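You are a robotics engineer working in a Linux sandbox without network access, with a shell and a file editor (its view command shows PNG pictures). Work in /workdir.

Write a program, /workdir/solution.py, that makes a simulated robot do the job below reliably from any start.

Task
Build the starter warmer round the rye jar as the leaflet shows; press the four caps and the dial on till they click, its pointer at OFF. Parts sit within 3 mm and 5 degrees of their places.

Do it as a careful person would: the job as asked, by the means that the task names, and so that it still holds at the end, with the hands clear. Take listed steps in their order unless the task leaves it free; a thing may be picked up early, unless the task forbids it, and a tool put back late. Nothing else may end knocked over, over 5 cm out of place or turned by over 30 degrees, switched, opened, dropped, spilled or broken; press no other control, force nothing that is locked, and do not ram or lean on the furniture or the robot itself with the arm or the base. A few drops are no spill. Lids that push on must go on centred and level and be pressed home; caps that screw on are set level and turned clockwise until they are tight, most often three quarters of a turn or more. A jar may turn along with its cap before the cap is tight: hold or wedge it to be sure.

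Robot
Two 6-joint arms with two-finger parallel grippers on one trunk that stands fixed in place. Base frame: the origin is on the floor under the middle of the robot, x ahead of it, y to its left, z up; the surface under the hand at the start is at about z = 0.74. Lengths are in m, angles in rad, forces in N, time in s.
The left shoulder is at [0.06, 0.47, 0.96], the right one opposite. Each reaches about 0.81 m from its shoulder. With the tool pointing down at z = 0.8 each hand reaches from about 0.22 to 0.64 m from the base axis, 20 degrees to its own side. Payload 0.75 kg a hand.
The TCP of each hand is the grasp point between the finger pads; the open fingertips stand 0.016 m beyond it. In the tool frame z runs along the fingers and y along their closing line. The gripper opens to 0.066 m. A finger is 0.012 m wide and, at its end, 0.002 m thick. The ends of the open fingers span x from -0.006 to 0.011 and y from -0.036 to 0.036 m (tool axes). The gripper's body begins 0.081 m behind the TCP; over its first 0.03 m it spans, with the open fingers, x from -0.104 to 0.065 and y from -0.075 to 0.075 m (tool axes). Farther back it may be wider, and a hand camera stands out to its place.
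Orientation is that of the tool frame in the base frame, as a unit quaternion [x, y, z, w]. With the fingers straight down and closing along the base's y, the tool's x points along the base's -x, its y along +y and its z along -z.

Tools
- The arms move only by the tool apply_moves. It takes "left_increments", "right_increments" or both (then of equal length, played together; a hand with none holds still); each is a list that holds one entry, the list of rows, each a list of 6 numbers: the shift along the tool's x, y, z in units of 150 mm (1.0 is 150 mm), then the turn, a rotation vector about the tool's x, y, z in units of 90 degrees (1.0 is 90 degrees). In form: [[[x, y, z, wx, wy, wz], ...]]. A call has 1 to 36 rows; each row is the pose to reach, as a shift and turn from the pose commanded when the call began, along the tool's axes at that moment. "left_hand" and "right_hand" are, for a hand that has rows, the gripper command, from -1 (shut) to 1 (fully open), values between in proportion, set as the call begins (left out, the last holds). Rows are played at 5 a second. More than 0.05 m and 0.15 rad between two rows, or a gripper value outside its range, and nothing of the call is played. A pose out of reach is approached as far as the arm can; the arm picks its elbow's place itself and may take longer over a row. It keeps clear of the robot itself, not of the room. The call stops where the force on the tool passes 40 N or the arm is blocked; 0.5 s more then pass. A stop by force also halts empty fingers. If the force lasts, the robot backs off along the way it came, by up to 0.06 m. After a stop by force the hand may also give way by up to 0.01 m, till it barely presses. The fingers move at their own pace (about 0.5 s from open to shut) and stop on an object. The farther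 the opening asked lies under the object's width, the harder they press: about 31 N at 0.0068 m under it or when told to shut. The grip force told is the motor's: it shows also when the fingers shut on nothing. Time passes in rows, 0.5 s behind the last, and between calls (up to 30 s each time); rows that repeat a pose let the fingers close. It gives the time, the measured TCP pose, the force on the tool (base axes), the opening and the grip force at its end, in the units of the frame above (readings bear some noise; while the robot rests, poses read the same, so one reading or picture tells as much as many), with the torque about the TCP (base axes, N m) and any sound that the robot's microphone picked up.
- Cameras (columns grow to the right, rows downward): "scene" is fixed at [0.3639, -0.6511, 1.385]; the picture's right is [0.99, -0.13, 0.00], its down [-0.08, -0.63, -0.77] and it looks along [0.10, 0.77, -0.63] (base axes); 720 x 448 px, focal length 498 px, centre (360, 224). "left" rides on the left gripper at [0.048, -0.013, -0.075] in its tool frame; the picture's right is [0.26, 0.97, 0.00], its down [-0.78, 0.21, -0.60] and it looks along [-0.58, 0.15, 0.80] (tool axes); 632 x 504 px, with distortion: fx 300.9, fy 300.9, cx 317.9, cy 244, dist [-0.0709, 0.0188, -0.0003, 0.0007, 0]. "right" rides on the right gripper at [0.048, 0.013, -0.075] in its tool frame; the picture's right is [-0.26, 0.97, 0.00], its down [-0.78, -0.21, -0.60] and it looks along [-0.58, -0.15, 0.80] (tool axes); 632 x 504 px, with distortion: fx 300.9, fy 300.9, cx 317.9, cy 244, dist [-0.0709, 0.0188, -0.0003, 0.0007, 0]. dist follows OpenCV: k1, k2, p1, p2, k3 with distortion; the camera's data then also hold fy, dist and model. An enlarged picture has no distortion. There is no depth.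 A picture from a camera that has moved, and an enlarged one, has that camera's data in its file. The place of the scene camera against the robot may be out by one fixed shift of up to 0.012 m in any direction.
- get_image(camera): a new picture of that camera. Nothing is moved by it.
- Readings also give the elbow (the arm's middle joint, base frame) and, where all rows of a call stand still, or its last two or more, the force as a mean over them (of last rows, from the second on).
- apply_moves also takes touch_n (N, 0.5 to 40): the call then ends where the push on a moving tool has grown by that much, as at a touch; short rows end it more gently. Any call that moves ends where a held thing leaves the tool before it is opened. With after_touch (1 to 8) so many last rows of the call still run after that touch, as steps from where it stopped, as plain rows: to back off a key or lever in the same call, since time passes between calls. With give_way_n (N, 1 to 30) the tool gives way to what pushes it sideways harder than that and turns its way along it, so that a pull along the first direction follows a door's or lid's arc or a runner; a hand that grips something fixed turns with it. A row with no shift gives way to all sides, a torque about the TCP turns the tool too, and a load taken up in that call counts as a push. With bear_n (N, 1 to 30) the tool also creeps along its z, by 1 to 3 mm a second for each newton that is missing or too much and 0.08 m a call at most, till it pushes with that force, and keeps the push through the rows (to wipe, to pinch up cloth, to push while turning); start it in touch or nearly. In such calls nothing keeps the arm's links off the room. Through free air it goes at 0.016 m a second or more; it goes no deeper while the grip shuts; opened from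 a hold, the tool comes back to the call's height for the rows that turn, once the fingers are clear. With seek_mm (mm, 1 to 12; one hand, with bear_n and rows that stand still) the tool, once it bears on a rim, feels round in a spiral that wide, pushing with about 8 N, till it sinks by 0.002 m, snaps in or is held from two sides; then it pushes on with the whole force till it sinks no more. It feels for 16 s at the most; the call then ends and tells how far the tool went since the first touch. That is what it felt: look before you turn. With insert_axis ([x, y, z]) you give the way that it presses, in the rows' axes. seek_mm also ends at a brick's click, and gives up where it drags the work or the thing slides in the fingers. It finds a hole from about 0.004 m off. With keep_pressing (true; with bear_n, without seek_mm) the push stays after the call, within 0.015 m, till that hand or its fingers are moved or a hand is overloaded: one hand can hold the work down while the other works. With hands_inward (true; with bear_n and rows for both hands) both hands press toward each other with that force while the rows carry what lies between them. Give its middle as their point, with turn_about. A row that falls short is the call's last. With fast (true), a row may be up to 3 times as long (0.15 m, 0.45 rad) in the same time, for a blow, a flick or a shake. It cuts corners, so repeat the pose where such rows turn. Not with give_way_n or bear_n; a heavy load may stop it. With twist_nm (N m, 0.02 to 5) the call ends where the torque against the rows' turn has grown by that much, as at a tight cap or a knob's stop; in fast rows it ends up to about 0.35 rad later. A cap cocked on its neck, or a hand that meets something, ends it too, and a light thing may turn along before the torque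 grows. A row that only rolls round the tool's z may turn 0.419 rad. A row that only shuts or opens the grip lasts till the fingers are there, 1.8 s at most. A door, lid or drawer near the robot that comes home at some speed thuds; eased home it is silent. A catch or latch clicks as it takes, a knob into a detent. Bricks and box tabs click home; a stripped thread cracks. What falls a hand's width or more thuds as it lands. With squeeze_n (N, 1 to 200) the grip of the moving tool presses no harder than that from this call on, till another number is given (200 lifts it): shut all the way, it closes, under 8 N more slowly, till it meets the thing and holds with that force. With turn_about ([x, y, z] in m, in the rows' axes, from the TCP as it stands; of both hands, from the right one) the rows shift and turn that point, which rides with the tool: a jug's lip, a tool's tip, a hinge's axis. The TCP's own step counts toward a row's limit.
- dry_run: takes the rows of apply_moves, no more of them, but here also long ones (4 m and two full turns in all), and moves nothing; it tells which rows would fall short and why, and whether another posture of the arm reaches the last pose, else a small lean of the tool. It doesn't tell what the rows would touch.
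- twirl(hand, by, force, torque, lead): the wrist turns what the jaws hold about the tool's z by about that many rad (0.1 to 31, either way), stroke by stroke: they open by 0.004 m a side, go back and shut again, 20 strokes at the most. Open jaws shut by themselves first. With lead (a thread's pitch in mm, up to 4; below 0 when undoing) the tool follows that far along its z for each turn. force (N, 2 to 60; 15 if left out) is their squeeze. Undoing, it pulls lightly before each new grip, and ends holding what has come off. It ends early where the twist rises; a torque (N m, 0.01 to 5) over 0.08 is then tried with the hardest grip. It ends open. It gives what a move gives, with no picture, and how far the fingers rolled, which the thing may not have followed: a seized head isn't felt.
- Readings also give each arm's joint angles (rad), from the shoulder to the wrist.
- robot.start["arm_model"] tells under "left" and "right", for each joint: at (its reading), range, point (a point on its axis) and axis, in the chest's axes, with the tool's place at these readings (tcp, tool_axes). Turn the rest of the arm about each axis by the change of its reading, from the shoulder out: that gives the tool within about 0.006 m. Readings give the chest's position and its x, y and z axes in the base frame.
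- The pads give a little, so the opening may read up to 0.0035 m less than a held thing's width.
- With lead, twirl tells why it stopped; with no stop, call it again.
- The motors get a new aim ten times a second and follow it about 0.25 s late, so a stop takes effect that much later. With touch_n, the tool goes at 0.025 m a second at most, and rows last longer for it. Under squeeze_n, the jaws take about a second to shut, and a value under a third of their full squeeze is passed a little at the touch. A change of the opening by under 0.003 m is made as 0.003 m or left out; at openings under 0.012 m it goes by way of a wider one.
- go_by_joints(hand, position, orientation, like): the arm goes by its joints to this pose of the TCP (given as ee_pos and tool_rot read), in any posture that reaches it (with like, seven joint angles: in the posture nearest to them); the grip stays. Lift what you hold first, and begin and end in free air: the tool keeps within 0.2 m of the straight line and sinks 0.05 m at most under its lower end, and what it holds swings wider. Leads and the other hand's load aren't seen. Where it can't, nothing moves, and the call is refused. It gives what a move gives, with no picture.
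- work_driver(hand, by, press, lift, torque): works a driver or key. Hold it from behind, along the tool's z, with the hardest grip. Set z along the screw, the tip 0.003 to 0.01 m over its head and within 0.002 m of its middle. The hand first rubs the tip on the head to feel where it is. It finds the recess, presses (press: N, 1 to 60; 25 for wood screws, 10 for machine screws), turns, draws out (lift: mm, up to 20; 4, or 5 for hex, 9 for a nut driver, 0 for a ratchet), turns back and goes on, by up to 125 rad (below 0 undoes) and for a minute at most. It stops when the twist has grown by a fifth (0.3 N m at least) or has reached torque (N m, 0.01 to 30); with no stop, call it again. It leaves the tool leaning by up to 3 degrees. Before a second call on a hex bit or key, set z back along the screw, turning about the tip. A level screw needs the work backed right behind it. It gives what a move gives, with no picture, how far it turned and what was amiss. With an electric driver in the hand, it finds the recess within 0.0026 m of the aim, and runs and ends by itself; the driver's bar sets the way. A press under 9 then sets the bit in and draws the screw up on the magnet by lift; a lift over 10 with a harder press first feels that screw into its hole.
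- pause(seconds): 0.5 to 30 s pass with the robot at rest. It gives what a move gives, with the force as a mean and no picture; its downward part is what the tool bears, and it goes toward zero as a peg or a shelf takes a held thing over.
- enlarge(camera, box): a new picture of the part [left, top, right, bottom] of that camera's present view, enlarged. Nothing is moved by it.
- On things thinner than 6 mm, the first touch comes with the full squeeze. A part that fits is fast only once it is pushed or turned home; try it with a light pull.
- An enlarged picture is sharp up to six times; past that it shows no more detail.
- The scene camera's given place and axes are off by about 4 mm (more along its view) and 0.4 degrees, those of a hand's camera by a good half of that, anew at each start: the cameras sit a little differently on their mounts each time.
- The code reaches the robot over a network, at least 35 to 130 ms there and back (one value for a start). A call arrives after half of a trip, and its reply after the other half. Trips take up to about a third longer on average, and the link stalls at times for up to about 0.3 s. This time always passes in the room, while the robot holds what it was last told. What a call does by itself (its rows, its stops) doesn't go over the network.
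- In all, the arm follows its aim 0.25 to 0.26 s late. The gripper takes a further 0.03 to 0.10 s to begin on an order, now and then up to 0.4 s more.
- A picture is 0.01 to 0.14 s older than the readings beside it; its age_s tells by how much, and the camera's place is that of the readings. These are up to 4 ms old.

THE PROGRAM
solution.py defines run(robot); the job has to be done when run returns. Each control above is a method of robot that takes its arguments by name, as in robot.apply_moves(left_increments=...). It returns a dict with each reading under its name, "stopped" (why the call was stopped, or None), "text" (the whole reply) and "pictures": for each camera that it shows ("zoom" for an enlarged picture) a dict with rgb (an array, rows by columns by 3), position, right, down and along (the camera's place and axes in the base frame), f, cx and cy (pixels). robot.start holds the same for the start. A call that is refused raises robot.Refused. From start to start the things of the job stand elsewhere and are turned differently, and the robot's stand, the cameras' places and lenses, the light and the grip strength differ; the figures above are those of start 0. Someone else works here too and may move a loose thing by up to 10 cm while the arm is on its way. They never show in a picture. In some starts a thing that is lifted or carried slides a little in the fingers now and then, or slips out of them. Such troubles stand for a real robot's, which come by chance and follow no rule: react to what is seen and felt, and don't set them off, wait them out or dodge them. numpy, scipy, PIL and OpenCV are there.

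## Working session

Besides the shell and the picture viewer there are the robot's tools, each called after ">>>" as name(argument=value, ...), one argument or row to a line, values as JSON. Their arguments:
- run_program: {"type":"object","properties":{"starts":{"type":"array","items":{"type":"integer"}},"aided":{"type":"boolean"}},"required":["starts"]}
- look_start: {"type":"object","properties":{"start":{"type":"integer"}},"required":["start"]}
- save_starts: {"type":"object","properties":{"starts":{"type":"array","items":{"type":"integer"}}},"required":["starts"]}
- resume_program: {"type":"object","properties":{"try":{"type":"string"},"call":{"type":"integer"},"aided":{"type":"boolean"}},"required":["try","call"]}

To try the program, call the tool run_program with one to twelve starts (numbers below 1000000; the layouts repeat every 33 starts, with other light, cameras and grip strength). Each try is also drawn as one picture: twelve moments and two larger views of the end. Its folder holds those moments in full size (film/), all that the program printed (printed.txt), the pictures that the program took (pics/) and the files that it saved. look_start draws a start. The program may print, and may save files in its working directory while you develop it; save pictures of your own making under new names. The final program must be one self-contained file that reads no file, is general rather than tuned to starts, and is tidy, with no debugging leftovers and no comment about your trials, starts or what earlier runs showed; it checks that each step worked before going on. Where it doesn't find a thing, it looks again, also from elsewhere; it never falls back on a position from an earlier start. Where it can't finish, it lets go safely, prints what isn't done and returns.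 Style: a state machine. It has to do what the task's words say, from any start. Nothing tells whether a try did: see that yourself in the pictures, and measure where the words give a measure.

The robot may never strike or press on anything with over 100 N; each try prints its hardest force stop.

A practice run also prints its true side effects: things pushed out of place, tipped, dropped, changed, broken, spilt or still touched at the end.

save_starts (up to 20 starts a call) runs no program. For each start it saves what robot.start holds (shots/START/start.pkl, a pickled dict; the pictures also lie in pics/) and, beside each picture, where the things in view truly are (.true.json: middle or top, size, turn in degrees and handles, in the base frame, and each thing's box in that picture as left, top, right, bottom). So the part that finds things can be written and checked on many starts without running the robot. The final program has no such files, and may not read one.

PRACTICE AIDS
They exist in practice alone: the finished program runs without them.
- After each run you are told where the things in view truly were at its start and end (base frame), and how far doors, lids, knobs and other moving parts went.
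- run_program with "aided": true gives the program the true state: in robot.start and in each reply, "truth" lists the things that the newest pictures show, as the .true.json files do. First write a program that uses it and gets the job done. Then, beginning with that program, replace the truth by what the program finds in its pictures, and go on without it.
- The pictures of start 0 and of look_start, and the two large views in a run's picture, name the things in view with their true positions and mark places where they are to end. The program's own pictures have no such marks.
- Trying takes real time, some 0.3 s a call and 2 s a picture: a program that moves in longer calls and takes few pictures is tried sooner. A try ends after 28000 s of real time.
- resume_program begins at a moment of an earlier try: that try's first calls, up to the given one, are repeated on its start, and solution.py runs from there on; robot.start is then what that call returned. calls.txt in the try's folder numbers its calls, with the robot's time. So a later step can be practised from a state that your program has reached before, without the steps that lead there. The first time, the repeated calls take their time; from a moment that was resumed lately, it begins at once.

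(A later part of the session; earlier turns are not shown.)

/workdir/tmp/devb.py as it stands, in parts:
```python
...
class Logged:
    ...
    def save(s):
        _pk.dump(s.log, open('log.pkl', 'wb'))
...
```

>>> run_program(
  starts=[86,87,88,89,90,91,92,93,94,95,96,97],
)

```text
start 86: the program ran to its end; ended at 1487 s after 1233 calls; force stops 0; side effects: none; picture: runs/051_start86/film.png
truly, at the start (base frame, m): warmer base middle [0.402, 0.015, 0.762], turned -80.0 degrees; heat plate middle [0.313, 0.22, 0.746], turned -119.0 degrees; rye starter jar middle [0.41, -0.351, 0.778], turned 160.0 degrees; corner post middle [0.408, 0.311, 0.813], turned -89.0 degrees; warmer pane middle [0.428, 0.176, 0.794], turned -84.0 degrees; corner post middle [0.458, 0.312, 0.813], turned -89.0 degrees; warmer pane middle [0.473, 0.181, 0.794], turned -84.0 degrees; corner post middle [0.508, 0.312, 0.813], turned -89.0 degrees; warmer pane middle [0.518, 0.186, 0.794], turned -84.0 degrees; corner post middle [0.558, 0.313, 0.813], turned -89.0 degrees; warmer pane middle [0.563, 0.19, 0.794], turned -84.0 degrees; top frame middle [0.434, -0.185, 0.744], turned -98.0 degrees; warmer lid middle [0.624, -0.179, 0.755], turned -146.0 degrees; post cap middle [0.266, 0.015, 0.746], turned 109.0 degrees; post cap middle [0.321, -0.104, 0.746], turned -8.0 degrees; post cap middle [0.275, -0.18, 0.746], turned -76.0 degrees
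truly, at the end (base frame, m): warmer base middle [0.32, 0.024, 0.762], turned -31.0 degrees; heat plate middle [0.335, 0.048, 0.779], turned -135.0 degrees; rye starter jar middle [0.335, 0.048, 0.823], turned -108.0 degrees; corner post middle [0.318, 0.117, 0.818], turned -121.0 degrees; warmer pane middle [0.378, 0.023, 0.821], turned 59.0 degrees; corner post middle [0.266, 0.031, 0.818], turned -121.0 degrees; warmer pane middle [0.31, 0.005, 0.821], turned -31.0 degrees; corner post middle [0.403, 0.066, 0.818], turned -121.0 degrees; warmer pane middle [0.361, 0.091, 0.821], turned -31.0 degrees; corner post middle [0.352, -0.02, 0.818], turned -121.0 degrees; warmer pane middle [0.292, 0.075, 0.821], turned 59.0 degrees; top frame middle [0.335, 0.049, 0.873], turned -121.0 degrees; warmer lid middle [0.334, 0.048, 0.886], turned -121.0 degrees; post cap middle [0.318, 0.117, 0.884], turned -37.0 degrees; post cap middle [0.352, -0.02, 0.884], turned 6.0 degrees; post cap middle [0.266, 0.031, 0.884], turned -47.0 degrees
The warmer is built.

start 87: the program ran to its end; ended at 1643 s after 1330 calls; force stops 0; side effects: none; picture: runs/051_start87/film.png
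truly, at the start (base frame, m): warmer base middle [0.507, 0.079, 0.762], turned -87.0 degrees; heat plate middle [0.359, 0.359, 0.746], turned 98.0 degrees; rye starter jar middle [0.64, -0.051, 0.778], turned 89.0 degrees; corner post middle [0.537, 0.337, 0.813], turned -89.0 degrees; warmer pane middle [0.504, 0.23, 0.794], turned -90.0 degrees; corner post middle [0.587, 0.338, 0.813], turned -89.0 degrees; warmer pane middle [0.549, 0.23, 0.794], turned -90.0 degrees; corner post middle [0.637, 0.339, 0.813], turned -89.0 degrees; warmer pane middle [0.594, 0.23, 0.794], turned -90.0 degrees; corner post middle [0.687, 0.34, 0.813], turned -89.0 degrees; warmer pane middle [0.639, 0.23, 0.794], turned -90.0 degrees; top frame middle [0.467, -0.22, 0.744], turned 171.0 degrees; warmer lid middle [0.643, -0.232, 0.755], turned -80.0 degrees; post cap middle [0.343, 0.114, 0.746], turned 173.0 degrees; post cap middle [0.483, -0.091, 0.746], turned -121.0 degrees; post cap middle [0.361, -0.087, 0.746], turned 71.0 degrees
truly, at the end (base frame, m): warmer base middle [0.407, 0.096, 0.762], turned -90.0 degrees; corner post middle [0.486, 0.045, 0.818], turned 90.0 degrees; warmer pane middle [0.436, 0.046, 0.821], turned 180.0 degrees; corner post middle [0.385, 0.046, 0.818], turned 180.0 degrees; corner post middle [0.386, 0.146, 0.818], turned -90.0 degrees; warmer pane middle [0.385, 0.096, 0.821], turned 90.0 degrees; top frame middle [0.436, 0.095, 0.873], turned -90.0 degrees; warmer lid middle [0.436, 0.095, 0.886], turned -1.0 degrees; post cap middle [0.486, 0.045, 0.884], turned -96.0 degrees; post cap middle [0.385, 0.046, 0.884], turned -106.0 degrees; post cap middle [0.486, 0.145, 0.884], turned 100.0 degrees; post cap middle [0.386, 0.146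, 0.884], turned -177.0 degrees; heat dial middle [0.343, 0.061, 0.781], turned -90.0 degrees; starter tin middle [0.412, -0.38, 0.749], turned -90.0 degrees; green mailer left front ear middle [0.37, -0.546, 0.741], turned to -0.0 degrees (shut 90.0, open 0.0); green mailer left inner wall middle [0.452, -0.473, 0.741], turned to 0.0 degrees (shut 90.0, open 0.0)
truly, parts that move: green mailer left front ear turns from 90 (shut) to 0 (open) degrees: -0 at the start, -0 to -0 on the way, -0 at the end; green mailer left inner wall turns from 90 (shut) to 0 (open) degrees: 0 at the start, 0 to 0 on the way, 0 at the end
The warmer is built.

start 88: the program ran to its end; ended at 1570 s after 1362 calls; force stops 0; side effects: none; picture: runs/051_start88/film.png
truly, at the start (base frame, m): warmer base middle [0.446, 0.104, 0.762], turned -74.0 degrees; heat plate middle [0.346, 0.336, 0.746], turned -22.0 degrees; rye starter jar middle [0.614, 0.065, 0.778], turned -162.0 degrees; corner post middle [0.468, 0.415, 0.813], turned -98.0 degrees; warmer pane middle [0.431, 0.29, 0.794], turned -92.0 degrees; corner post middle [0.518, 0.408, 0.813], turned -98.0 degrees; warmer pane middle [0.476, 0.288, 0.794], turned -92.0 degrees; corner post middle [0.567, 0.4, 0.813], turned -98.0 degrees; warmer pane middle [0.521, 0.287, 0.794], turned -92.0 degrees; corner post middle [0.617, 0.393, 0.813], turned -98.0 degrees; warmer pane middle [0.566, 0.285, 0.794], turned -92.0 degrees; top frame middle [0.384, -0.072, 0.744], turned -93.0 degrees; warmer lid middle [0.643, -0.143, 0.755], turned 105.0 degrees; post cap middle [0.304, 0.089, 0.746], turned -176.0 degrees; post cap middle [0.284, -0.006, 0.746], turned 158.0 degrees; post cap middle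 [0.419, -0.245, 0.746], turned 129.0 degrees
truly, at the end (base frame, m): warmer base middle [0.347, 0.016, 0.762], turned -12.0 degrees; heat plate middle [0.353, 0.044, 0.779], turned -49.0 degrees; rye starter jar middle [0.352, 0.044, 0.823], turned -146.0 degrees; corner post middle [0.314, 0.104, 0.818], turned -102.0 degrees; warmer pane middle [0.402, 0.034, 0.821], turned 78.0 degrees; corner post middle [0.293, 0.006, 0.818], turned 168.0 degrees; warmer pane middle [0.342, -0.005, 0.821], turned 168.0 degrees; corner post middle [0.412, 0.083, 0.818], turned -102.0 degrees; warmer pane middle [0.363, 0.093, 0.821], turned -12.0 degrees; corner post middle [0.391, -0.015, 0.818], turned -102.0 degrees; warmer pane middle [0.304, 0.055, 0.821], turned -102.0 degrees; top frame middle [0.353, 0.045, 0.873], turned 168.0 degrees; warmer lid middle [0.352, 0.045, 0.886], turned 168.0 degrees; post cap middle [0.412, 0.083, 0.884], turned -175.0 degrees; post cap middle [0.293, 0.005, 0.884], turned -139.0 degrees; post cap middle [0.391, -0.015, 0.884], turned -168.0 degrees
Setback: the jar does not sit right.
The warmer is built.

start 89: the program ran to its end; ended at 1465 s after 1291 calls; force stops 0; side effects: none; picture: runs/051_start89/film.png
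truly, at the start (base frame, m): warmer base middle [0.488, 0.083, 0.762], turned -93.0 degrees; heat plate middle [0.333, 0.348, 0.746], turned 94.0 degrees; rye starter jar middle [0.633, -0.026, 0.778], turned 95.0 degrees; corner post middle [0.457, 0.345, 0.813], turned -94.0 degrees; warmer pane middle [0.454, 0.23, 0.794], turned -90.0 degrees; corner post middle [0.507, 0.341, 0.813], turned -94.0 degrees; warmer pane middle [0.499, 0.23, 0.794], turned -90.0 degrees; corner post middle [0.557, 0.337, 0.813], turned -94.0 degrees; warmer pane middle [0.544, 0.23, 0.794], turned -90.0 degrees; corner post middle [0.607, 0.334, 0.813], turned -94.0 degrees; warmer pane middle [0.589, 0.23, 0.794], turned -90.0 degrees; top frame middle [0.399, -0.15, 0.744], turned -82.0 degrees; warmer lid middle [0.571, -0.141, 0.755], turned -97.0 degrees; post cap middle [0.322, 0.003, 0.746], turned -84.0 degrees; post cap middle [0.281, -0.075, 0.746], turned 85.0 degrees; post cap middle [0.321, -0.281, 0.746], turned 171.0 degrees
truly, at the end (base frame, m): warmer base middle [0.345, 0.021, 0.762], turned -7.0 degrees; heat plate middle [0.348, 0.05, 0.779], turned 88.0 degrees; rye starter jar middle [0.348, 0.049, 0.823], turned 133.0 degrees; corner post middle [0.305, 0.106, 0.818], turned 173.0 degrees; warmer pane middle [0.342, 0.0, 0.821], turned 173.0 degrees; corner post middle [0.404, 0.093, 0.818], turned -97.0 degrees; warmer pane middle [0.398, 0.044, 0.821], turned -97.0 degrees; corner post middle [0.293, 0.006, 0.818], turned 173.0 degrees; warmer pane middle [0.298, 0.056, 0.821], turned -97.0 degrees; corner post middle [0.392, -0.006, 0.818], turned 173.0 degrees; warmer pane middle [0.354, 0.099, 0.821], turned 173.0 degrees; top frame middle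 [0.348, 0.05, 0.873], turned 83.0 degrees; warmer lid middle [0.349, 0.051, 0.886], turned -97.0 degrees; post cap middle [0.392, -0.006, 0.884], turned 149.0 degrees; post cap middle [0.404, 0.093, 0.884], turned 49.0 degrees; post cap middle [0.305, 0.106, 0.884], turned 105.0 degrees
Setback: the top frame is not where it was.
The warmer is built.

start 90: the program ran to its end; ended at 1442 s after 1209 calls; force stops 0; side effects: none; picture: runs/051_start90/film.png
truly, at the start (base frame, m): warmer base middle [0.473, 0.075, 0.762], turned -90.0 degrees; heat plate middle [0.395, 0.261, 0.746], turned -52.0 degrees; rye starter jar middle [0.639, 0.086, 0.778], turned 140.0 degrees; corner post middle [0.405, 0.351, 0.813], turned -89.0 degrees; warmer pane middle [0.499, 0.232, 0.794], turned -88.0 degrees; corner post middle [0.455, 0.351, 0.813], turned -89.0 degrees; warmer pane middle [0.544, 0.234, 0.794], turned -88.0 degrees; corner post middle [0.505, 0.352, 0.813], turned -89.0 degrees; warmer pane middle [0.589, 0.236, 0.794], turned -88.0 degrees; corner post middle [0.555, 0.353, 0.813], turned -89.0 degrees; warmer pane middle [0.634, 0.238, 0.794], turned -88.0 degrees; top frame middle [0.481, -0.101, 0.744], turned -84.0 degrees; warmer lid middle [0.432, -0.254, 0.755], turned 91.0 degrees; post cap middle [0.385, -0.023, 0.746], turned -22.0 degrees; post cap middle [0.334, -0.097, 0.746], turned 40.0 degrees; post cap middle [0.329, -0.137, 0.746], turned 10.0 degrees
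truly, at the end (base frame, m): warmer base middle [0.345, 0.029, 0.762], turned 3.0 degrees; rye starter jar middle [0.343, 0.058, 0.823], turned 158.0 degrees; corner post middle [0.291, 0.105, 0.818], turned -177.0 degrees; warmer pane middle [0.346, 0.008, 0.821], turned 3.0 degrees; corner post middle [0.39, 0.11, 0.818], turned -177.0 degrees; warmer pane middle [0.393, 0.061, 0.821], turned -87.0 degrees; corner post middle [0.296, 0.005, 0.818], turned -177.0 degrees; warmer pane middle [0.293, 0.056, 0.821], turned -87.0 degrees; corner post middle [0.396, 0.01, 0.818], turned -177.0 degrees; warmer pane middle [0.341, 0.108, 0.821], turned -177.0 degrees; top frame middle [0.343, 0.058, 0.873], turned -87.0 degrees; warmer lid middle [0.344, 0.059, 0.886], turned -177.0 degrees; post cap middle [0.291, 0.105, 0.884], turned -18.0 degrees; post cap middle [0.396, 0.01, 0.884], turned 73.0 degrees; post cap middle [0.39, 0.11, 0.884], turned 37.0 degrees; heat dial middle [0.383, -0.033, 0.781], turned 3.0 degrees
The warmer is built.

start 91: the program ran to its end; ended at 1522 s after 1247 calls; force stops 0; side effects: none; picture: runs/051_start91/film.png
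truly, at the start (base frame, m): warmer base middle [0.453, 0.069, 0.762], turned -91.0 degrees; heat plate middle [0.355, 0.235, 0.746], turned 158.0 degrees; rye starter jar middle [0.644, 0.017, 0.778], turned -13.0 degrees; corner post middle [0.439, 0.321, 0.813], turned -79.0 degrees; warmer pane middle [0.48, 0.215, 0.794], turned -92.0 degrees; corner post middle [0.488, 0.331, 0.813], turned -79.0 degrees; warmer pane middle [0.525, 0.214, 0.794], turned -92.0 degrees; corner post middle [0.538, 0.34, 0.813], turned -79.0 degrees; warmer pane middle [0.57, 0.212, 0.794], turned -92.0 degrees; corner post middle [0.587, 0.35, 0.813], turned -79.0 degrees; warmer pane middle [0.615, 0.211, 0.794], turned -92.0 degrees; top frame middle [0.425, -0.098, 0.744], turned -73.0 degrees; warmer lid middle [0.47, -0.248, 0.755], turned -85.0 degrees; post cap middle [0.289, 0.0, 0.746], turned 97.0 degrees; post cap middle [0.301, -0.051, 0.746], turned 44.0 degrees; post cap middle [0.309, -0.094, 0.746], turned -60.0 degrees
truly, at the end (base frame, m): warmer base middle [0.359, 0.09, 0.762], turned -174.0 degrees; heat plate middle [0.363, 0.061, 0.779], turned 179.0 degrees; rye starter jar middle [0.363, 0.061, 0.823], turned 66.0 degrees; corner post middle [0.307, 0.106, 0.818], turned -174.0 degrees; warmer pane middle [0.368, 0.011, 0.821], turned -174.0 degrees; corner post middle [0.407, 0.117, 0.818], turned -174.0 degrees; warmer pane middle [0.412, 0.067, 0.821], turned -84.0 degrees; corner post middle [0.318, 0.006, 0.818], turned -174.0 degrees; warmer pane middle [0.313, 0.056, 0.821], turned -84.0 degrees; corner post middle [0.418, 0.017, 0.818], turned -174.0 degrees; warmer pane middle [0.357, 0.111, 0.821], turned -174.0 degrees; top frame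 middle [0.363, 0.061, 0.874], turned -174.0 degrees; warmer lid middle [0.363, 0.061, 0.887], turned 6.0 degrees; post cap middle [0.418, 0.017, 0.884], turned -168.0 degrees; post cap middle [0.307, 0.106, 0.884], turned 34.0 degrees; post cap middle [0.407, 0.117, 0.884], turned -115.0 degrees
The warmer is built.

start 92: the program ran to its end; ended at 1438 s after 1258 calls; force stops 0; side effects: none; picture: runs/051_start92/film.png
truly, at the start (base frame, m): warmer base middle [0.474, 0.092, 0.762], turned -84.0 degrees; heat plate middle [0.323, 0.317, 0.746], turned -173.0 degrees; rye starter jar middle [0.647, 0.087, 0.778], turned 143.0 degrees; corner post middle [0.476, 0.398, 0.813], turned -91.0 degrees; warmer pane middle [0.46, 0.291, 0.794], turned -99.0 degrees; corner post middle [0.526, 0.398, 0.813], turned -91.0 degrees; warmer pane middle [0.505, 0.284, 0.794], turned -99.0 degrees; corner post middle [0.576, 0.397, 0.813], turned -91.0 degrees; warmer pane middle [0.549, 0.277, 0.794], turned -99.0 degrees; corner post middle [0.626, 0.397, 0.813], turned -91.0 degrees; warmer pane middle [0.593, 0.269, 0.794], turned -99.0 degrees; top frame middle [0.464, -0.131, 0.744], turned -50.0 degrees; warmer lid middle [0.659, -0.178, 0.755], turned -61.0 degrees; post cap middle [0.271, 0.011, 0.746], turned 12.0 degrees; post cap middle [0.326, 0.012, 0.746], turned -102.0 degrees; post cap middle [0.317, -0.04, 0.746], turned -58.0 degrees
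truly, at the end (base frame, m): warmer base middle [0.34, 0.033, 0.762], turned -6.0 degrees; rye starter jar middle [0.343, 0.061, 0.823], turned 171.0 degrees; corner post middle [0.397, 0.106, 0.818], turned -96.0 degrees; warmer pane middle [0.337, 0.011, 0.821], turned -6.0 degrees; corner post middle [0.288, 0.016, 0.818], turned 174.0 degrees; warmer pane middle [0.393, 0.056, 0.821], turned -96.0 degrees; corner post middle [0.388, 0.006, 0.818], turned 174.0 degrees; warmer pane middle [0.293, 0.066, 0.821], turned -96.0 degrees; corner post middle [0.298, 0.116, 0.818], turned 174.0 degrees; top frame middle [0.343, 0.061, 0.873], turned -96.0 degrees; warmer lid middle [0.343, 0.062, 0.886], turned -6.0 degrees; post cap middle [0.397, 0.106, 0.884], turned 125.0 degrees; post cap middle [0.288, 0.016, 0.884], turned -107.0 degrees; post cap middle [0.298, 0.116, 0.884], turned -142.0 degrees; post cap middle [0.388, 0.006, 0.884], turned -144.0 degrees; heat dial middle [0.368, -0.035, 0.781], turned -4.0 degrees
The warmer is built.

start 93: the program ran to its end; ended at 1411 s after 1186 calls; force stops 0; side effects: none; picture: runs/051_start93/film.png
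truly, at the start (base frame, m): warmer base middle [0.463, 0.035, 0.762], turned -92.0 degrees; heat plate middle [0.293, 0.202, 0.746], turned -48.0 degrees; rye starter jar middle [0.512, -0.101, 0.778], turned 17.0 degrees; corner post middle [0.285, 0.287, 0.813], turned -83.0 degrees; warmer pane middle [0.397, 0.182, 0.794], turned -88.0 degrees; corner post middle [0.335, 0.293, 0.813], turned -83.0 degrees; warmer pane middle [0.442, 0.184, 0.794], turned -88.0 degrees; corner post middle [0.385, 0.299, 0.813], turned -83.0 degrees; warmer pane middle [0.487, 0.185, 0.794], turned -88.0 degrees; corner post middle [0.434, 0.305, 0.813], turned -83.0 degrees; warmer pane middle [0.532, 0.186, 0.794], turned -88.0 degrees; top frame middle [0.455, -0.234, 0.744], turned -113.0 degrees; warmer lid middle [0.7, -0.203, 0.755], turned 32.0 degrees; post cap middle [0.317, -0.019, 0.746], turned 25.0 degrees; post cap middle [0.256, -0.128, 0.746], turned -77.0 degrees; post cap middle [0.299, -0.217, 0.746], turned -124.0 degrees
truly, at the end (base frame, m): warmer base middle [0.326, 0.004, 0.762], turned -13.0 degrees; heat plate middle [0.332, 0.032, 0.779], turned -47.0 degrees; rye starter jar middle [0.333, 0.034, 0.823], turned 35.0 degrees; corner post middle [0.272, -0.006, 0.818], turned -13.0 degrees; warmer pane middle [0.381, 0.021, 0.821], turned 77.0 degrees; corner post middle [0.295, 0.092, 0.818], turned 167.0 degrees; warmer pane middle [0.322, -0.017, 0.821], turned 167.0 degrees; corner post middle [0.392, 0.07, 0.818], turned -103.0 degrees; warmer pane middle [0.344, 0.081, 0.821], turned -13.0 degrees; corner post middle [0.37, -0.028, 0.818], turned 77.0 degrees; warmer pane middle [0.284, 0.043, 0.821], turned -103.0 degrees; top frame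 middle [0.333, 0.032, 0.873], turned 167.0 degrees; warmer lid middle [0.333, 0.032, 0.886], turned -13.0 degrees; post cap middle [0.37, -0.028, 0.884], turned 72.0 degrees; post cap middle [0.392, 0.07, 0.884], turned -152.0 degrees; post cap middle [0.272, -0.006, 0.884], turned -108.0 degrees
Setback: the left arm was stopped: stopped in row 9 (left hand): the held thing left the tool; the commanded pose is now the measured one.
The warmer is built.

start 94: the program ran to its end; ended at 1424 s after 1201 calls; force stops 0; side effects: none; picture: runs/051_start94/film.png
truly, at the start (base frame, m): warmer base middle [0.484, 0.073, 0.762], turned -92.0 degrees; heat plate middle [0.318, 0.077, 0.746], turned -36.0 degrees; rye starter jar middle [0.53, -0.278, 0.778], turned 126.0 degrees; corner post middle [0.451, 0.357, 0.813], turned -98.0 degrees; warmer pane middle [0.369, 0.23, 0.794], turned -96.0 degrees; corner post middle [0.5, 0.35, 0.813], turned -98.0 degrees; warmer pane middle [0.413, 0.225, 0.794], turned -96.0 degrees; corner post middle [0.55, 0.343, 0.813], turned -98.0 degrees; warmer pane middle [0.458, 0.221, 0.794], turned -96.0 degrees; corner post middle [0.599, 0.335, 0.813], turned -98.0 degrees; warmer pane middle [0.503, 0.217, 0.794], turned -96.0 degrees; top frame middle [0.553, -0.136, 0.744], turned 126.0 degrees; warmer lid middle [0.391, -0.251, 0.755], turned -168.0 degrees; post cap middle [0.412, -0.052, 0.746], turned 29.0 degrees; post cap middle [0.337, -0.029, 0.746], turned 13.0 degrees; post cap middle [0.292, -0.066, 0.746], turned 105.0 degrees
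truly, at the end (base frame, m): warmer base middle [0.347, 0.051, 0.762], turned -9.0 degrees; rye starter jar middle [0.351, 0.079, 0.823], turned -154.0 degrees; corner post middle [0.294, 0.037, 0.818], turned 171.0 degrees; warmer pane middle [0.401, 0.071, 0.821], turned -99.0 degrees; corner post middle [0.409, 0.121, 0.818], turned -99.0 degrees; warmer pane middle [0.344, 0.029, 0.821], turned -9.0 degrees; corner post middle [0.393, 0.021, 0.818], turned -98.0 degrees; warmer pane middle [0.36, 0.128, 0.821], turned -8.0 degrees; corner post middle [0.31, 0.136, 0.818], turned 171.0 degrees; warmer pane middle [0.302, 0.086, 0.821], turned -99.0 degrees; top frame middle [0.352, 0.079, 0.874], turned 81.0 degrees; warmer lid middle [0.352, 0.078, 0.887], turned 81.0 degrees; post cap middle [0.393, 0.021, 0.884], turned 96.0 degrees; post cap middle [0.31, 0.136, 0.884], turned 34.0 degrees; post cap middle [0.409, 0.121, 0.884], turned 156.0 degrees; heat dial middle [0.372, -0.019, 0.781], turned -8.0 degrees
Setback: the heat plate is not where it was.
The warmer is built.

start 95: the program ran to its end; ended at 1652 s after 1350 calls; force stops 0; side effects: none; picture: runs/051_start95/film.png
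truly, at the start (base frame, m): warmer base middle [0.524, 0.078, 0.762], turned -89.0 degrees; heat plate middle [0.379, 0.215, 0.746], turned -138.0 degrees; rye starter jar middle [0.673, -0.064, 0.778], turned 62.0 degrees; corner post middle [0.493, 0.343, 0.813], turned -96.0 degrees; warmer pane middle [0.549, 0.221, 0.794], turned -88.0 degrees; corner post middle [0.543, 0.338, 0.813], turned -96.0 degrees; warmer pane middle [0.594, 0.222, 0.794], turned -88.0 degrees; corner post middle [0.593, 0.333, 0.813], turned -96.0 degrees; warmer pane middle [0.639, 0.223, 0.794], turned -88.0 degrees; corner post middle [0.643, 0.327, 0.813], turned -96.0 degrees; warmer pane middle [0.684, 0.225, 0.794], turned -88.0 degrees; top frame middle [0.493, -0.098, 0.744], turned -57.0 degrees; warmer lid middle [0.543, -0.286, 0.755], turned -45.0 degrees; post cap middle [0.337, -0.024, 0.746], turned 97.0 degrees; post cap middle [0.354, -0.082, 0.746], turned 152.0 degrees; post cap middle [0.407, -0.249, 0.746], turned 29.0 degrees
truly, at the end (base frame, m): warmer base middle [0.387, 0.101, 0.762], turned -174.0 degrees; heat plate middle [0.39, 0.072, 0.779], turned -132.0 degrees; rye starter jar middle [0.389, 0.073, 0.823], turned 39.0 degrees; corner post middle [0.435, 0.127, 0.818], turned -174.0 degrees; warmer pane middle [0.394, 0.022, 0.821], turned -175.0 degrees; corner post middle [0.345, 0.018, 0.818], turned -174.0 degrees; warmer pane middle [0.439, 0.077, 0.821], turned -84.0 degrees; corner post middle [0.444, 0.027, 0.818], turned -174.0 degrees; warmer pane middle [0.34, 0.068, 0.821], turned 96.0 degrees; corner post middle [0.335, 0.117, 0.818], turned -174.0 degrees; warmer pane middle [0.385, 0.122, 0.821], turned -174.0 degrees;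 top frame middle [0.39, 0.073, 0.873], turned -84.0 degrees; warmer lid middle [0.391, 0.073, 0.886], turned -84.0 degrees; post cap middle [0.435, 0.127, 0.884], turned 44.0 degrees; post cap middle [0.444, 0.027, 0.884], turned 96.0 degrees; post cap middle [0.345, 0.018, 0.884], turned 21.0 degrees
Setback: the cap is not where it was.
The warmer is built.

start 96: the program ran to its end; ended at 1553 s after 1348 calls; force stops 0; side effects: none; picture: runs/051_start96/film.png
truly, at the start (base frame, m): warmer base middle [0.523, 0.075, 0.762], turned -90.0 degrees; heat plate middle [0.343, -0.035, 0.746], turned -133.0 degrees; rye starter jar middle [0.644, -0.064, 0.778], turned -111.0 degrees; corner post middle [0.503, 0.362, 0.813], turned -90.0 degrees; warmer pane middle [0.429, 0.228, 0.794], turned -85.0 degrees; corner post middle [0.553, 0.361, 0.813], turned -90.0 degrees; warmer pane middle [0.474, 0.232, 0.794], turned -85.0 degrees; corner post middle [0.603, 0.361, 0.813], turned -90.0 degrees; warmer pane middle [0.519, 0.236, 0.794], turned -85.0 degrees; corner post middle [0.653, 0.361, 0.813], turned -90.0 degrees; warmer pane middle [0.564, 0.24, 0.794], turned -85.0 degrees; top frame middle [0.504, -0.173, 0.744], turned 92.0 degrees; warmer lid middle [0.662, -0.227, 0.755], turned 16.0 degrees; post cap middle [0.547, -0.039, 0.746], turned -26.0 degrees; post cap middle [0.46, -0.051, 0.746], turned 109.0 degrees; post cap middle [0.397, -0.16, 0.746], turned -96.0 degrees
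truly, at the end (base frame, m): warmer base middle [0.38, 0.047, 0.762], turned 0.0 degrees; heat plate middle [0.38, 0.076, 0.779], turned -179.0 degrees; rye starter jar middle [0.38, 0.075, 0.823], turned -52.0 degrees; corner post middle [0.43, 0.126, 0.818], turned -180.0 degrees; warmer pane middle [0.38, 0.026, 0.821], turned -180.0 degrees; corner post middle [0.33, 0.025, 0.818], turned -180.0 degrees; warmer pane middle [0.43, 0.076, 0.821], turned 90.0 degrees; corner post middle [0.43, 0.026, 0.818], turned -180.0 degrees; warmer pane middle [0.33, 0.075, 0.821], turned -90.0 degrees; corner post middle [0.33, 0.125, 0.818], turned -180.0 degrees; warmer pane middle [0.379, 0.126, 0.821], turned 1.0 degrees; top frame middle [0.38, 0.075, 0.873], turned -180.0 degrees; warmer lid middle [0.38, 0.076, 0.886], turned 90.0 degrees; post cap middle [0.43, 0.126, 0.884], turned -42.0 degrees; post cap middle [0.33, 0.125, 0.884], turned 123.0 degrees; post cap middle [0.43, 0.026, 0.884], turned -141.0 degrees
The warmer is built.

start 97: the program ran to its end; ended at 1545 s after 1387 calls; force stops 0; side effects: none; picture: runs/051_start97/film.png
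truly, at the start (base frame, m): warmer base middle [0.611, 0.053, 0.762], turned 3.0 degrees; heat plate middle [0.327, 0.236, 0.746], turned 145.0 degrees; rye starter jar middle [0.49, -0.303, 0.778], turned -61.0 degrees; corner post middle [0.507, 0.346, 0.813], turned -90.0 degrees; warmer pane middle [0.499, 0.227, 0.794], turned -84.0 degrees; corner post middle [0.557, 0.346, 0.813], turned -90.0 degrees; warmer pane middle [0.544, 0.232, 0.794], turned -84.0 degrees; corner post middle [0.607, 0.346, 0.813], turned -90.0 degrees; warmer pane middle [0.588, 0.236, 0.794], turned -84.0 degrees; corner post middle [0.657, 0.347, 0.813], turned -90.0 degrees; warmer pane middle [0.633, 0.241, 0.794], turned -84.0 degrees; top frame middle [0.445, -0.038, 0.744], turned -179.0 degrees; warmer lid middle [0.653, -0.193, 0.755], turned -92.0 degrees; post cap middle [0.291, 0.027, 0.746], turned -133.0 degrees; post cap middle [0.342, -0.018, 0.746], turned -80.0 degrees; post cap middle [0.324, -0.064, 0.746], turned -153.0 degrees
truly, at the end (base frame, m): warmer base middle [0.35, 0.0, 0.762], turned -7.0 degrees; heat plate middle [0.353, 0.028, 0.779], turned 138.0 degrees; rye starter jar middle [0.353, 0.028, 0.823], turned -23.0 degrees; corner post middle [0.397, -0.028, 0.818], turned -7.0 degrees; warmer pane middle [0.347, -0.022, 0.821], turned 173.0 degrees; corner post middle [0.297, -0.016, 0.818], turned 173.0 degrees; warmer pane middle [0.403, 0.022, 0.821], turned 83.0 degrees; corner post middle [0.409, 0.072, 0.818], turned -97.0 degrees; warmer pane middle [0.304, 0.035, 0.821], turned -97.0 degrees; corner post middle [0.31, 0.084, 0.818], turned 173.0 degrees; warmer pane middle [0.36, 0.078, 0.821], turned 173.0 degrees; top frame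 middle [0.353, 0.028, 0.874], turned 83.0 degrees; warmer lid middle [0.353, 0.029, 0.887], turned -97.0 degrees; post cap middle [0.397, -0.028, 0.884], turned -93.0 degrees; post cap middle [0.297, -0.016, 0.884], turned -68.0 degrees; post cap middle [0.31, 0.084, 0.884], turned 109.0 degrees
The warmer is built.
```

```bash
cd /workdir; ls runs/051_start87/film; python3 - <<'E'
from PIL import Image, ImageDraw
import numpy as np
for k,g in enumerate(((86,87,88,89),(90,91,92,93),(94,95,96,97))):
    M=Image.new('RGB',(1280,1600))
    for i,s in enumerate(g):
        im=Image.open(f'runs/051_start{s}/film.png').convert('RGB');c=im.crop((0,600,1280,1000));ImageDraw.Draw(c).text((4,4),str(s),fill=(255,0,0));M.paste(c,(0,400*i))
    M.save(f'tmp/end{k}.png')
E
```

```text
00_0s.png
01_46s.png
02_97s.png
03_167s.png
04_268s.png
05_368s.png
06_581s.png
07_796s.png
08_980s.png
09_1144s.png
10_1409s.png
11_1643s.png
```

View /workdir/tmp/end0.png

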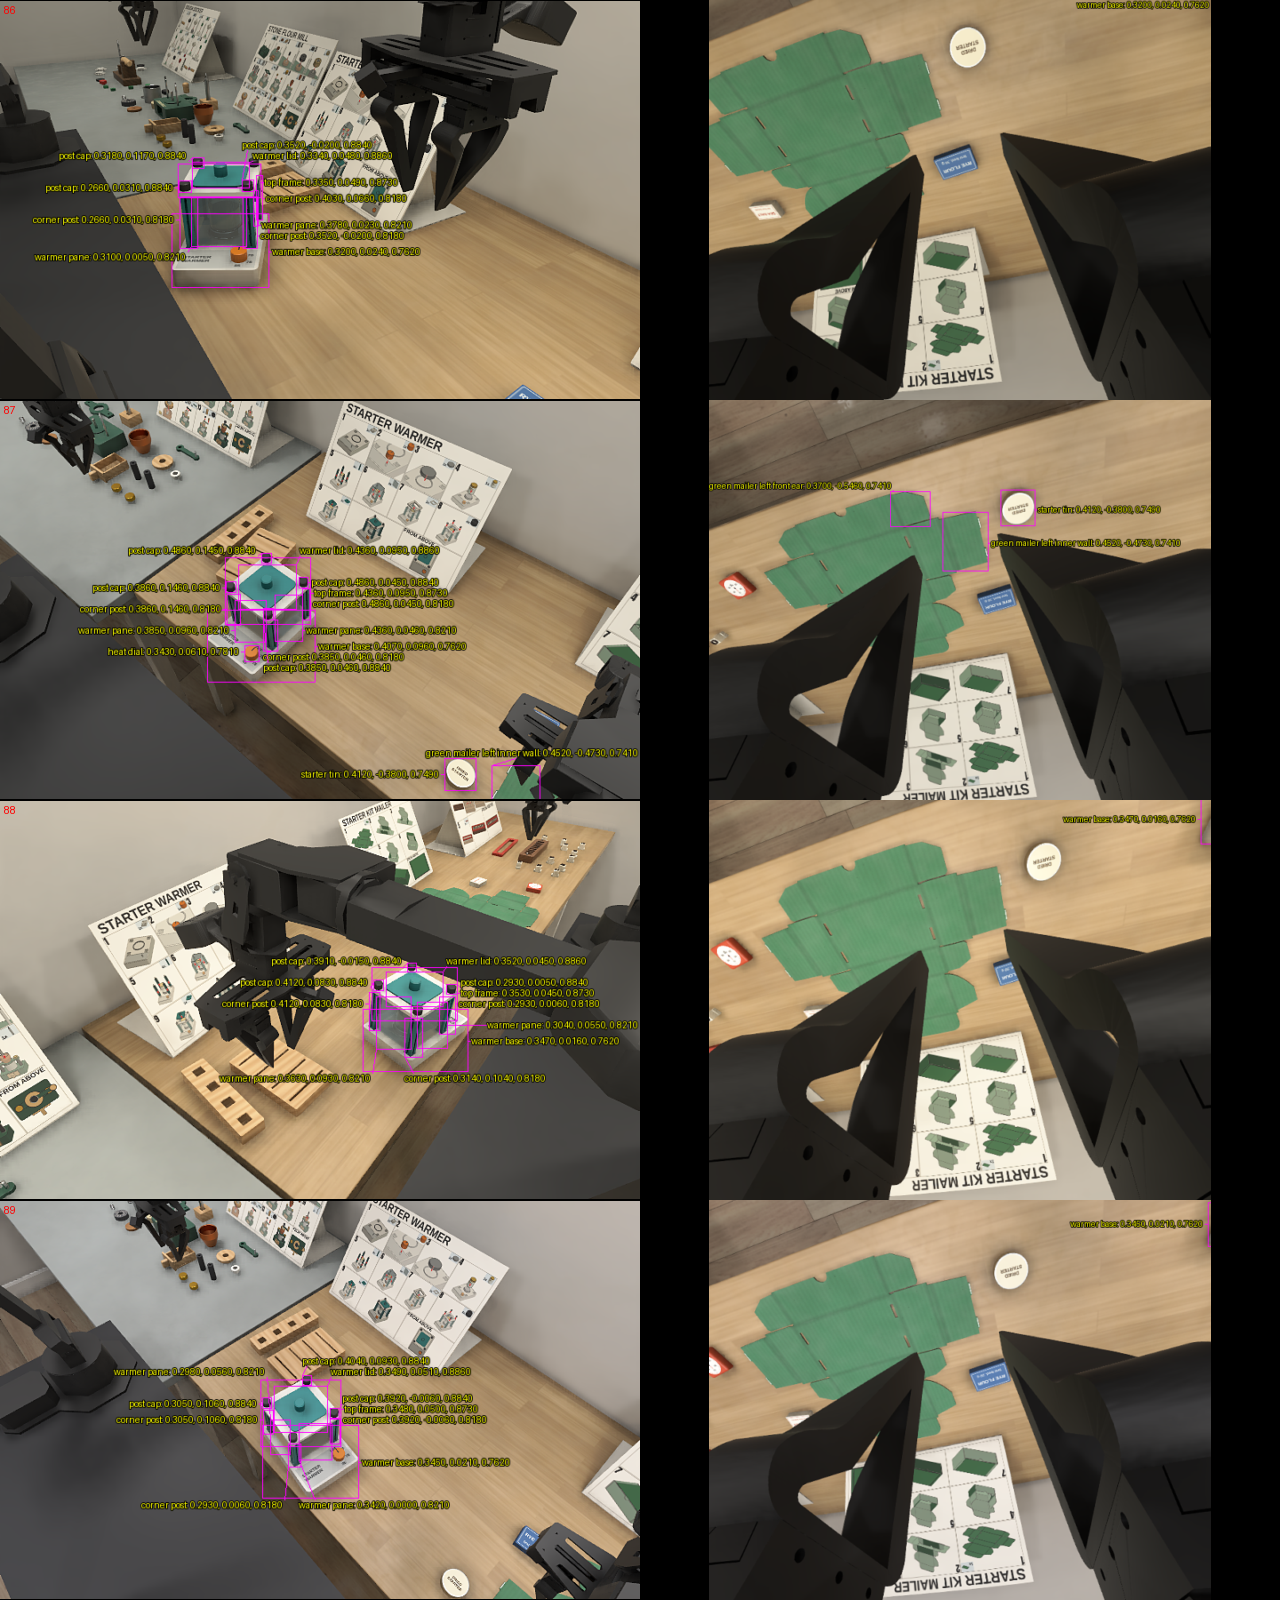

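View /workdir/tmp/end1.png

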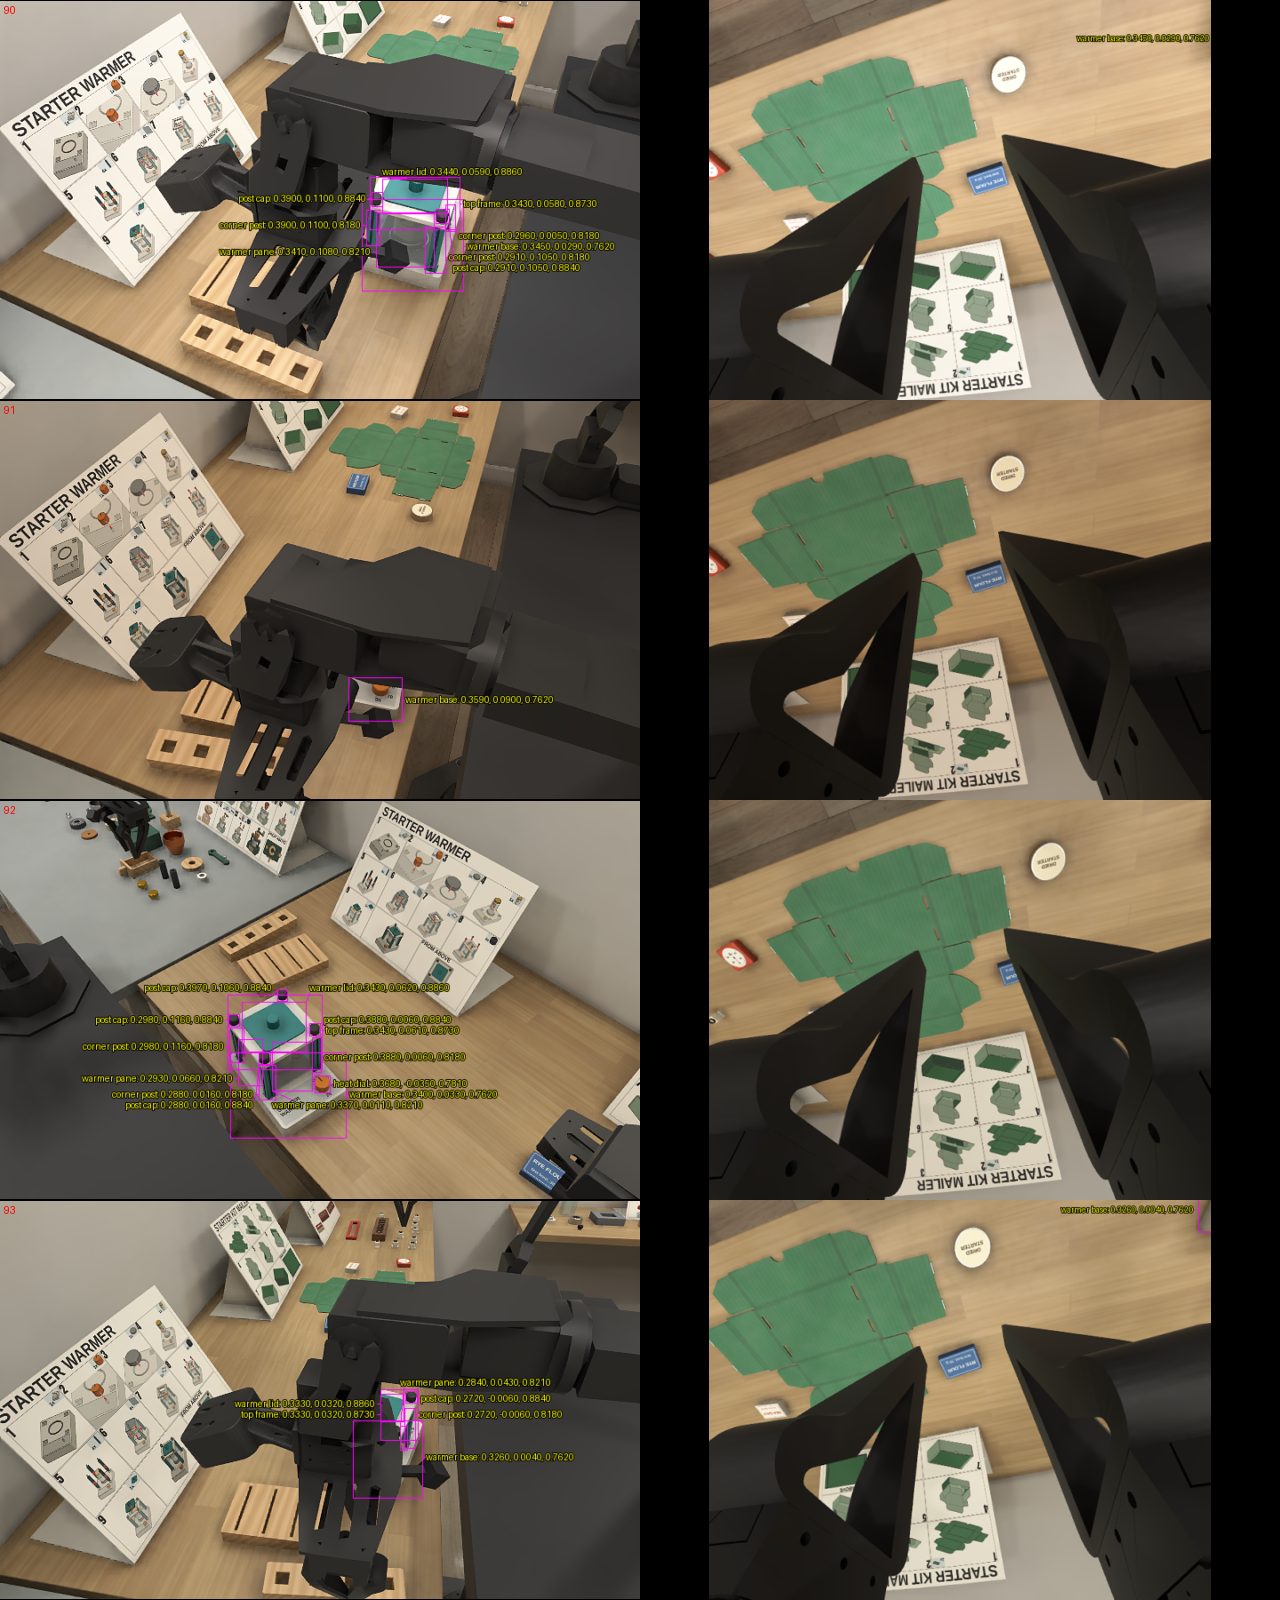

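View /workdir/tmp/end2.png

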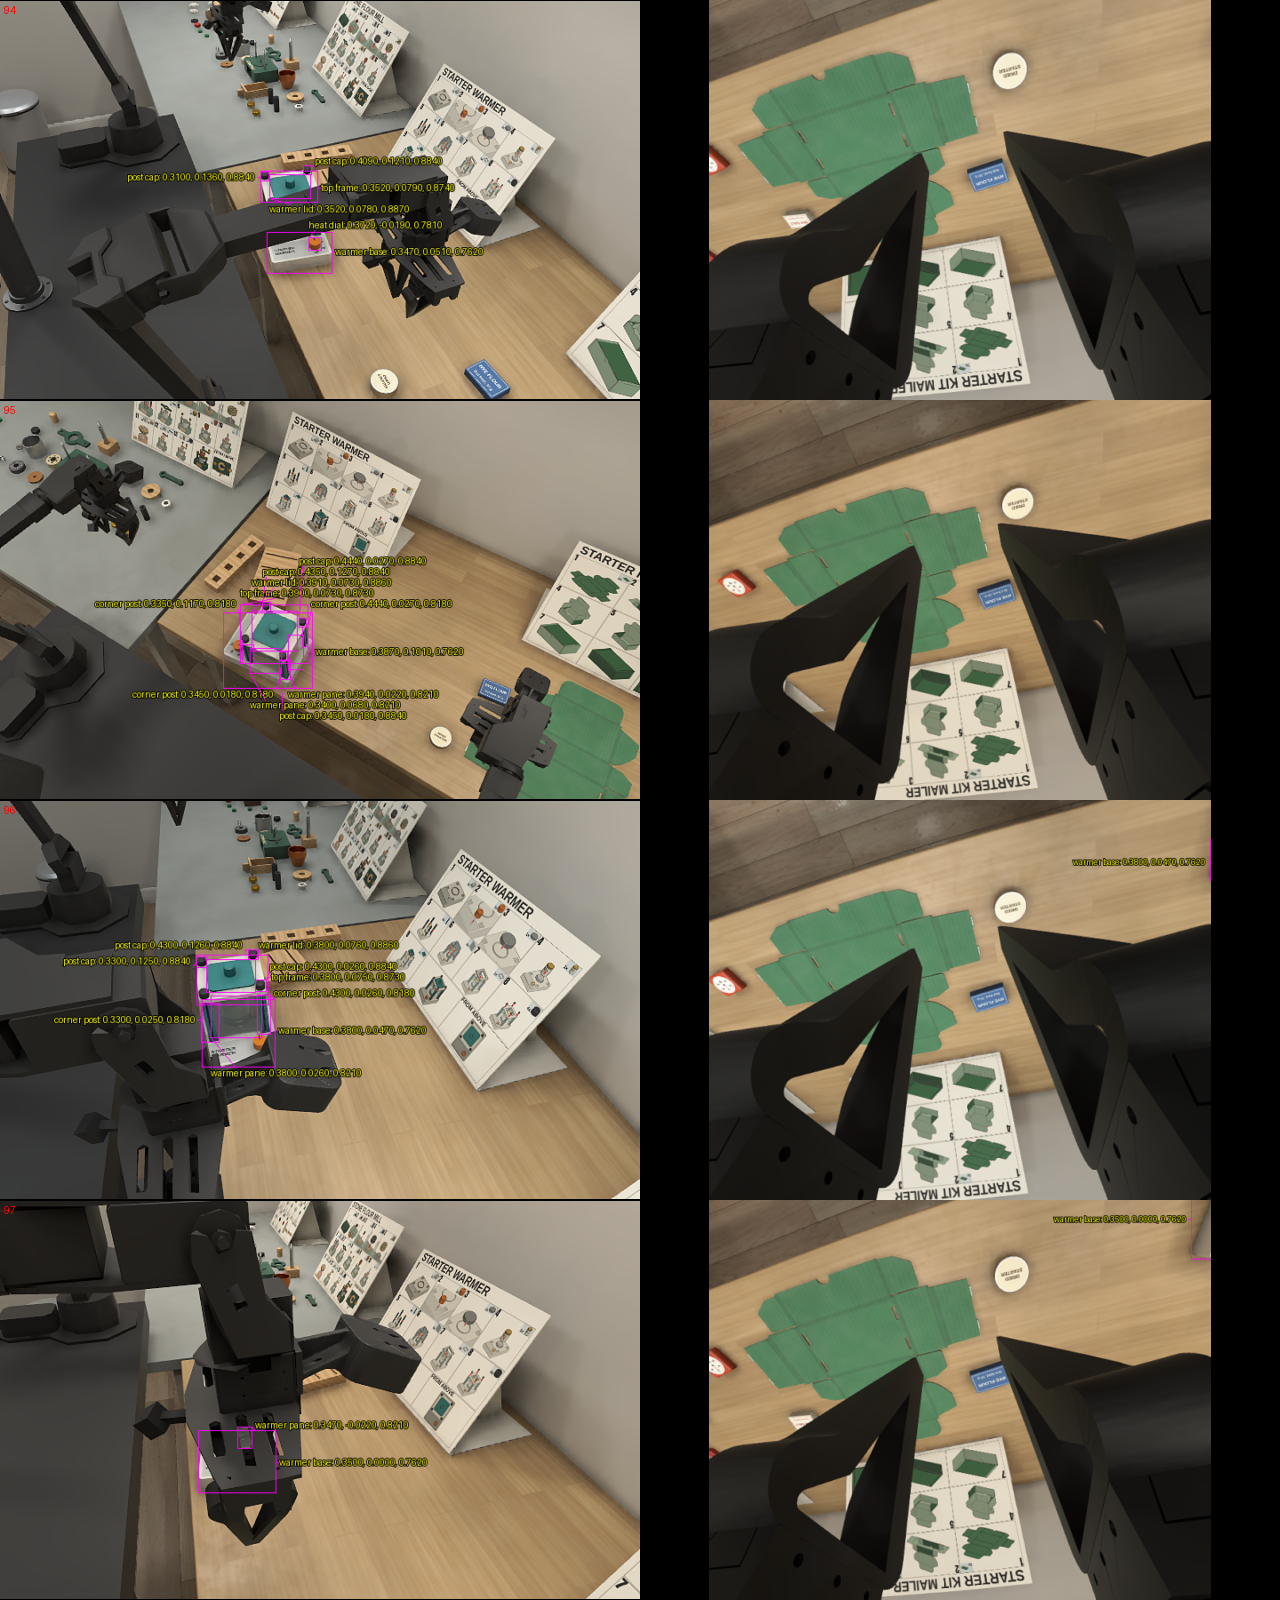

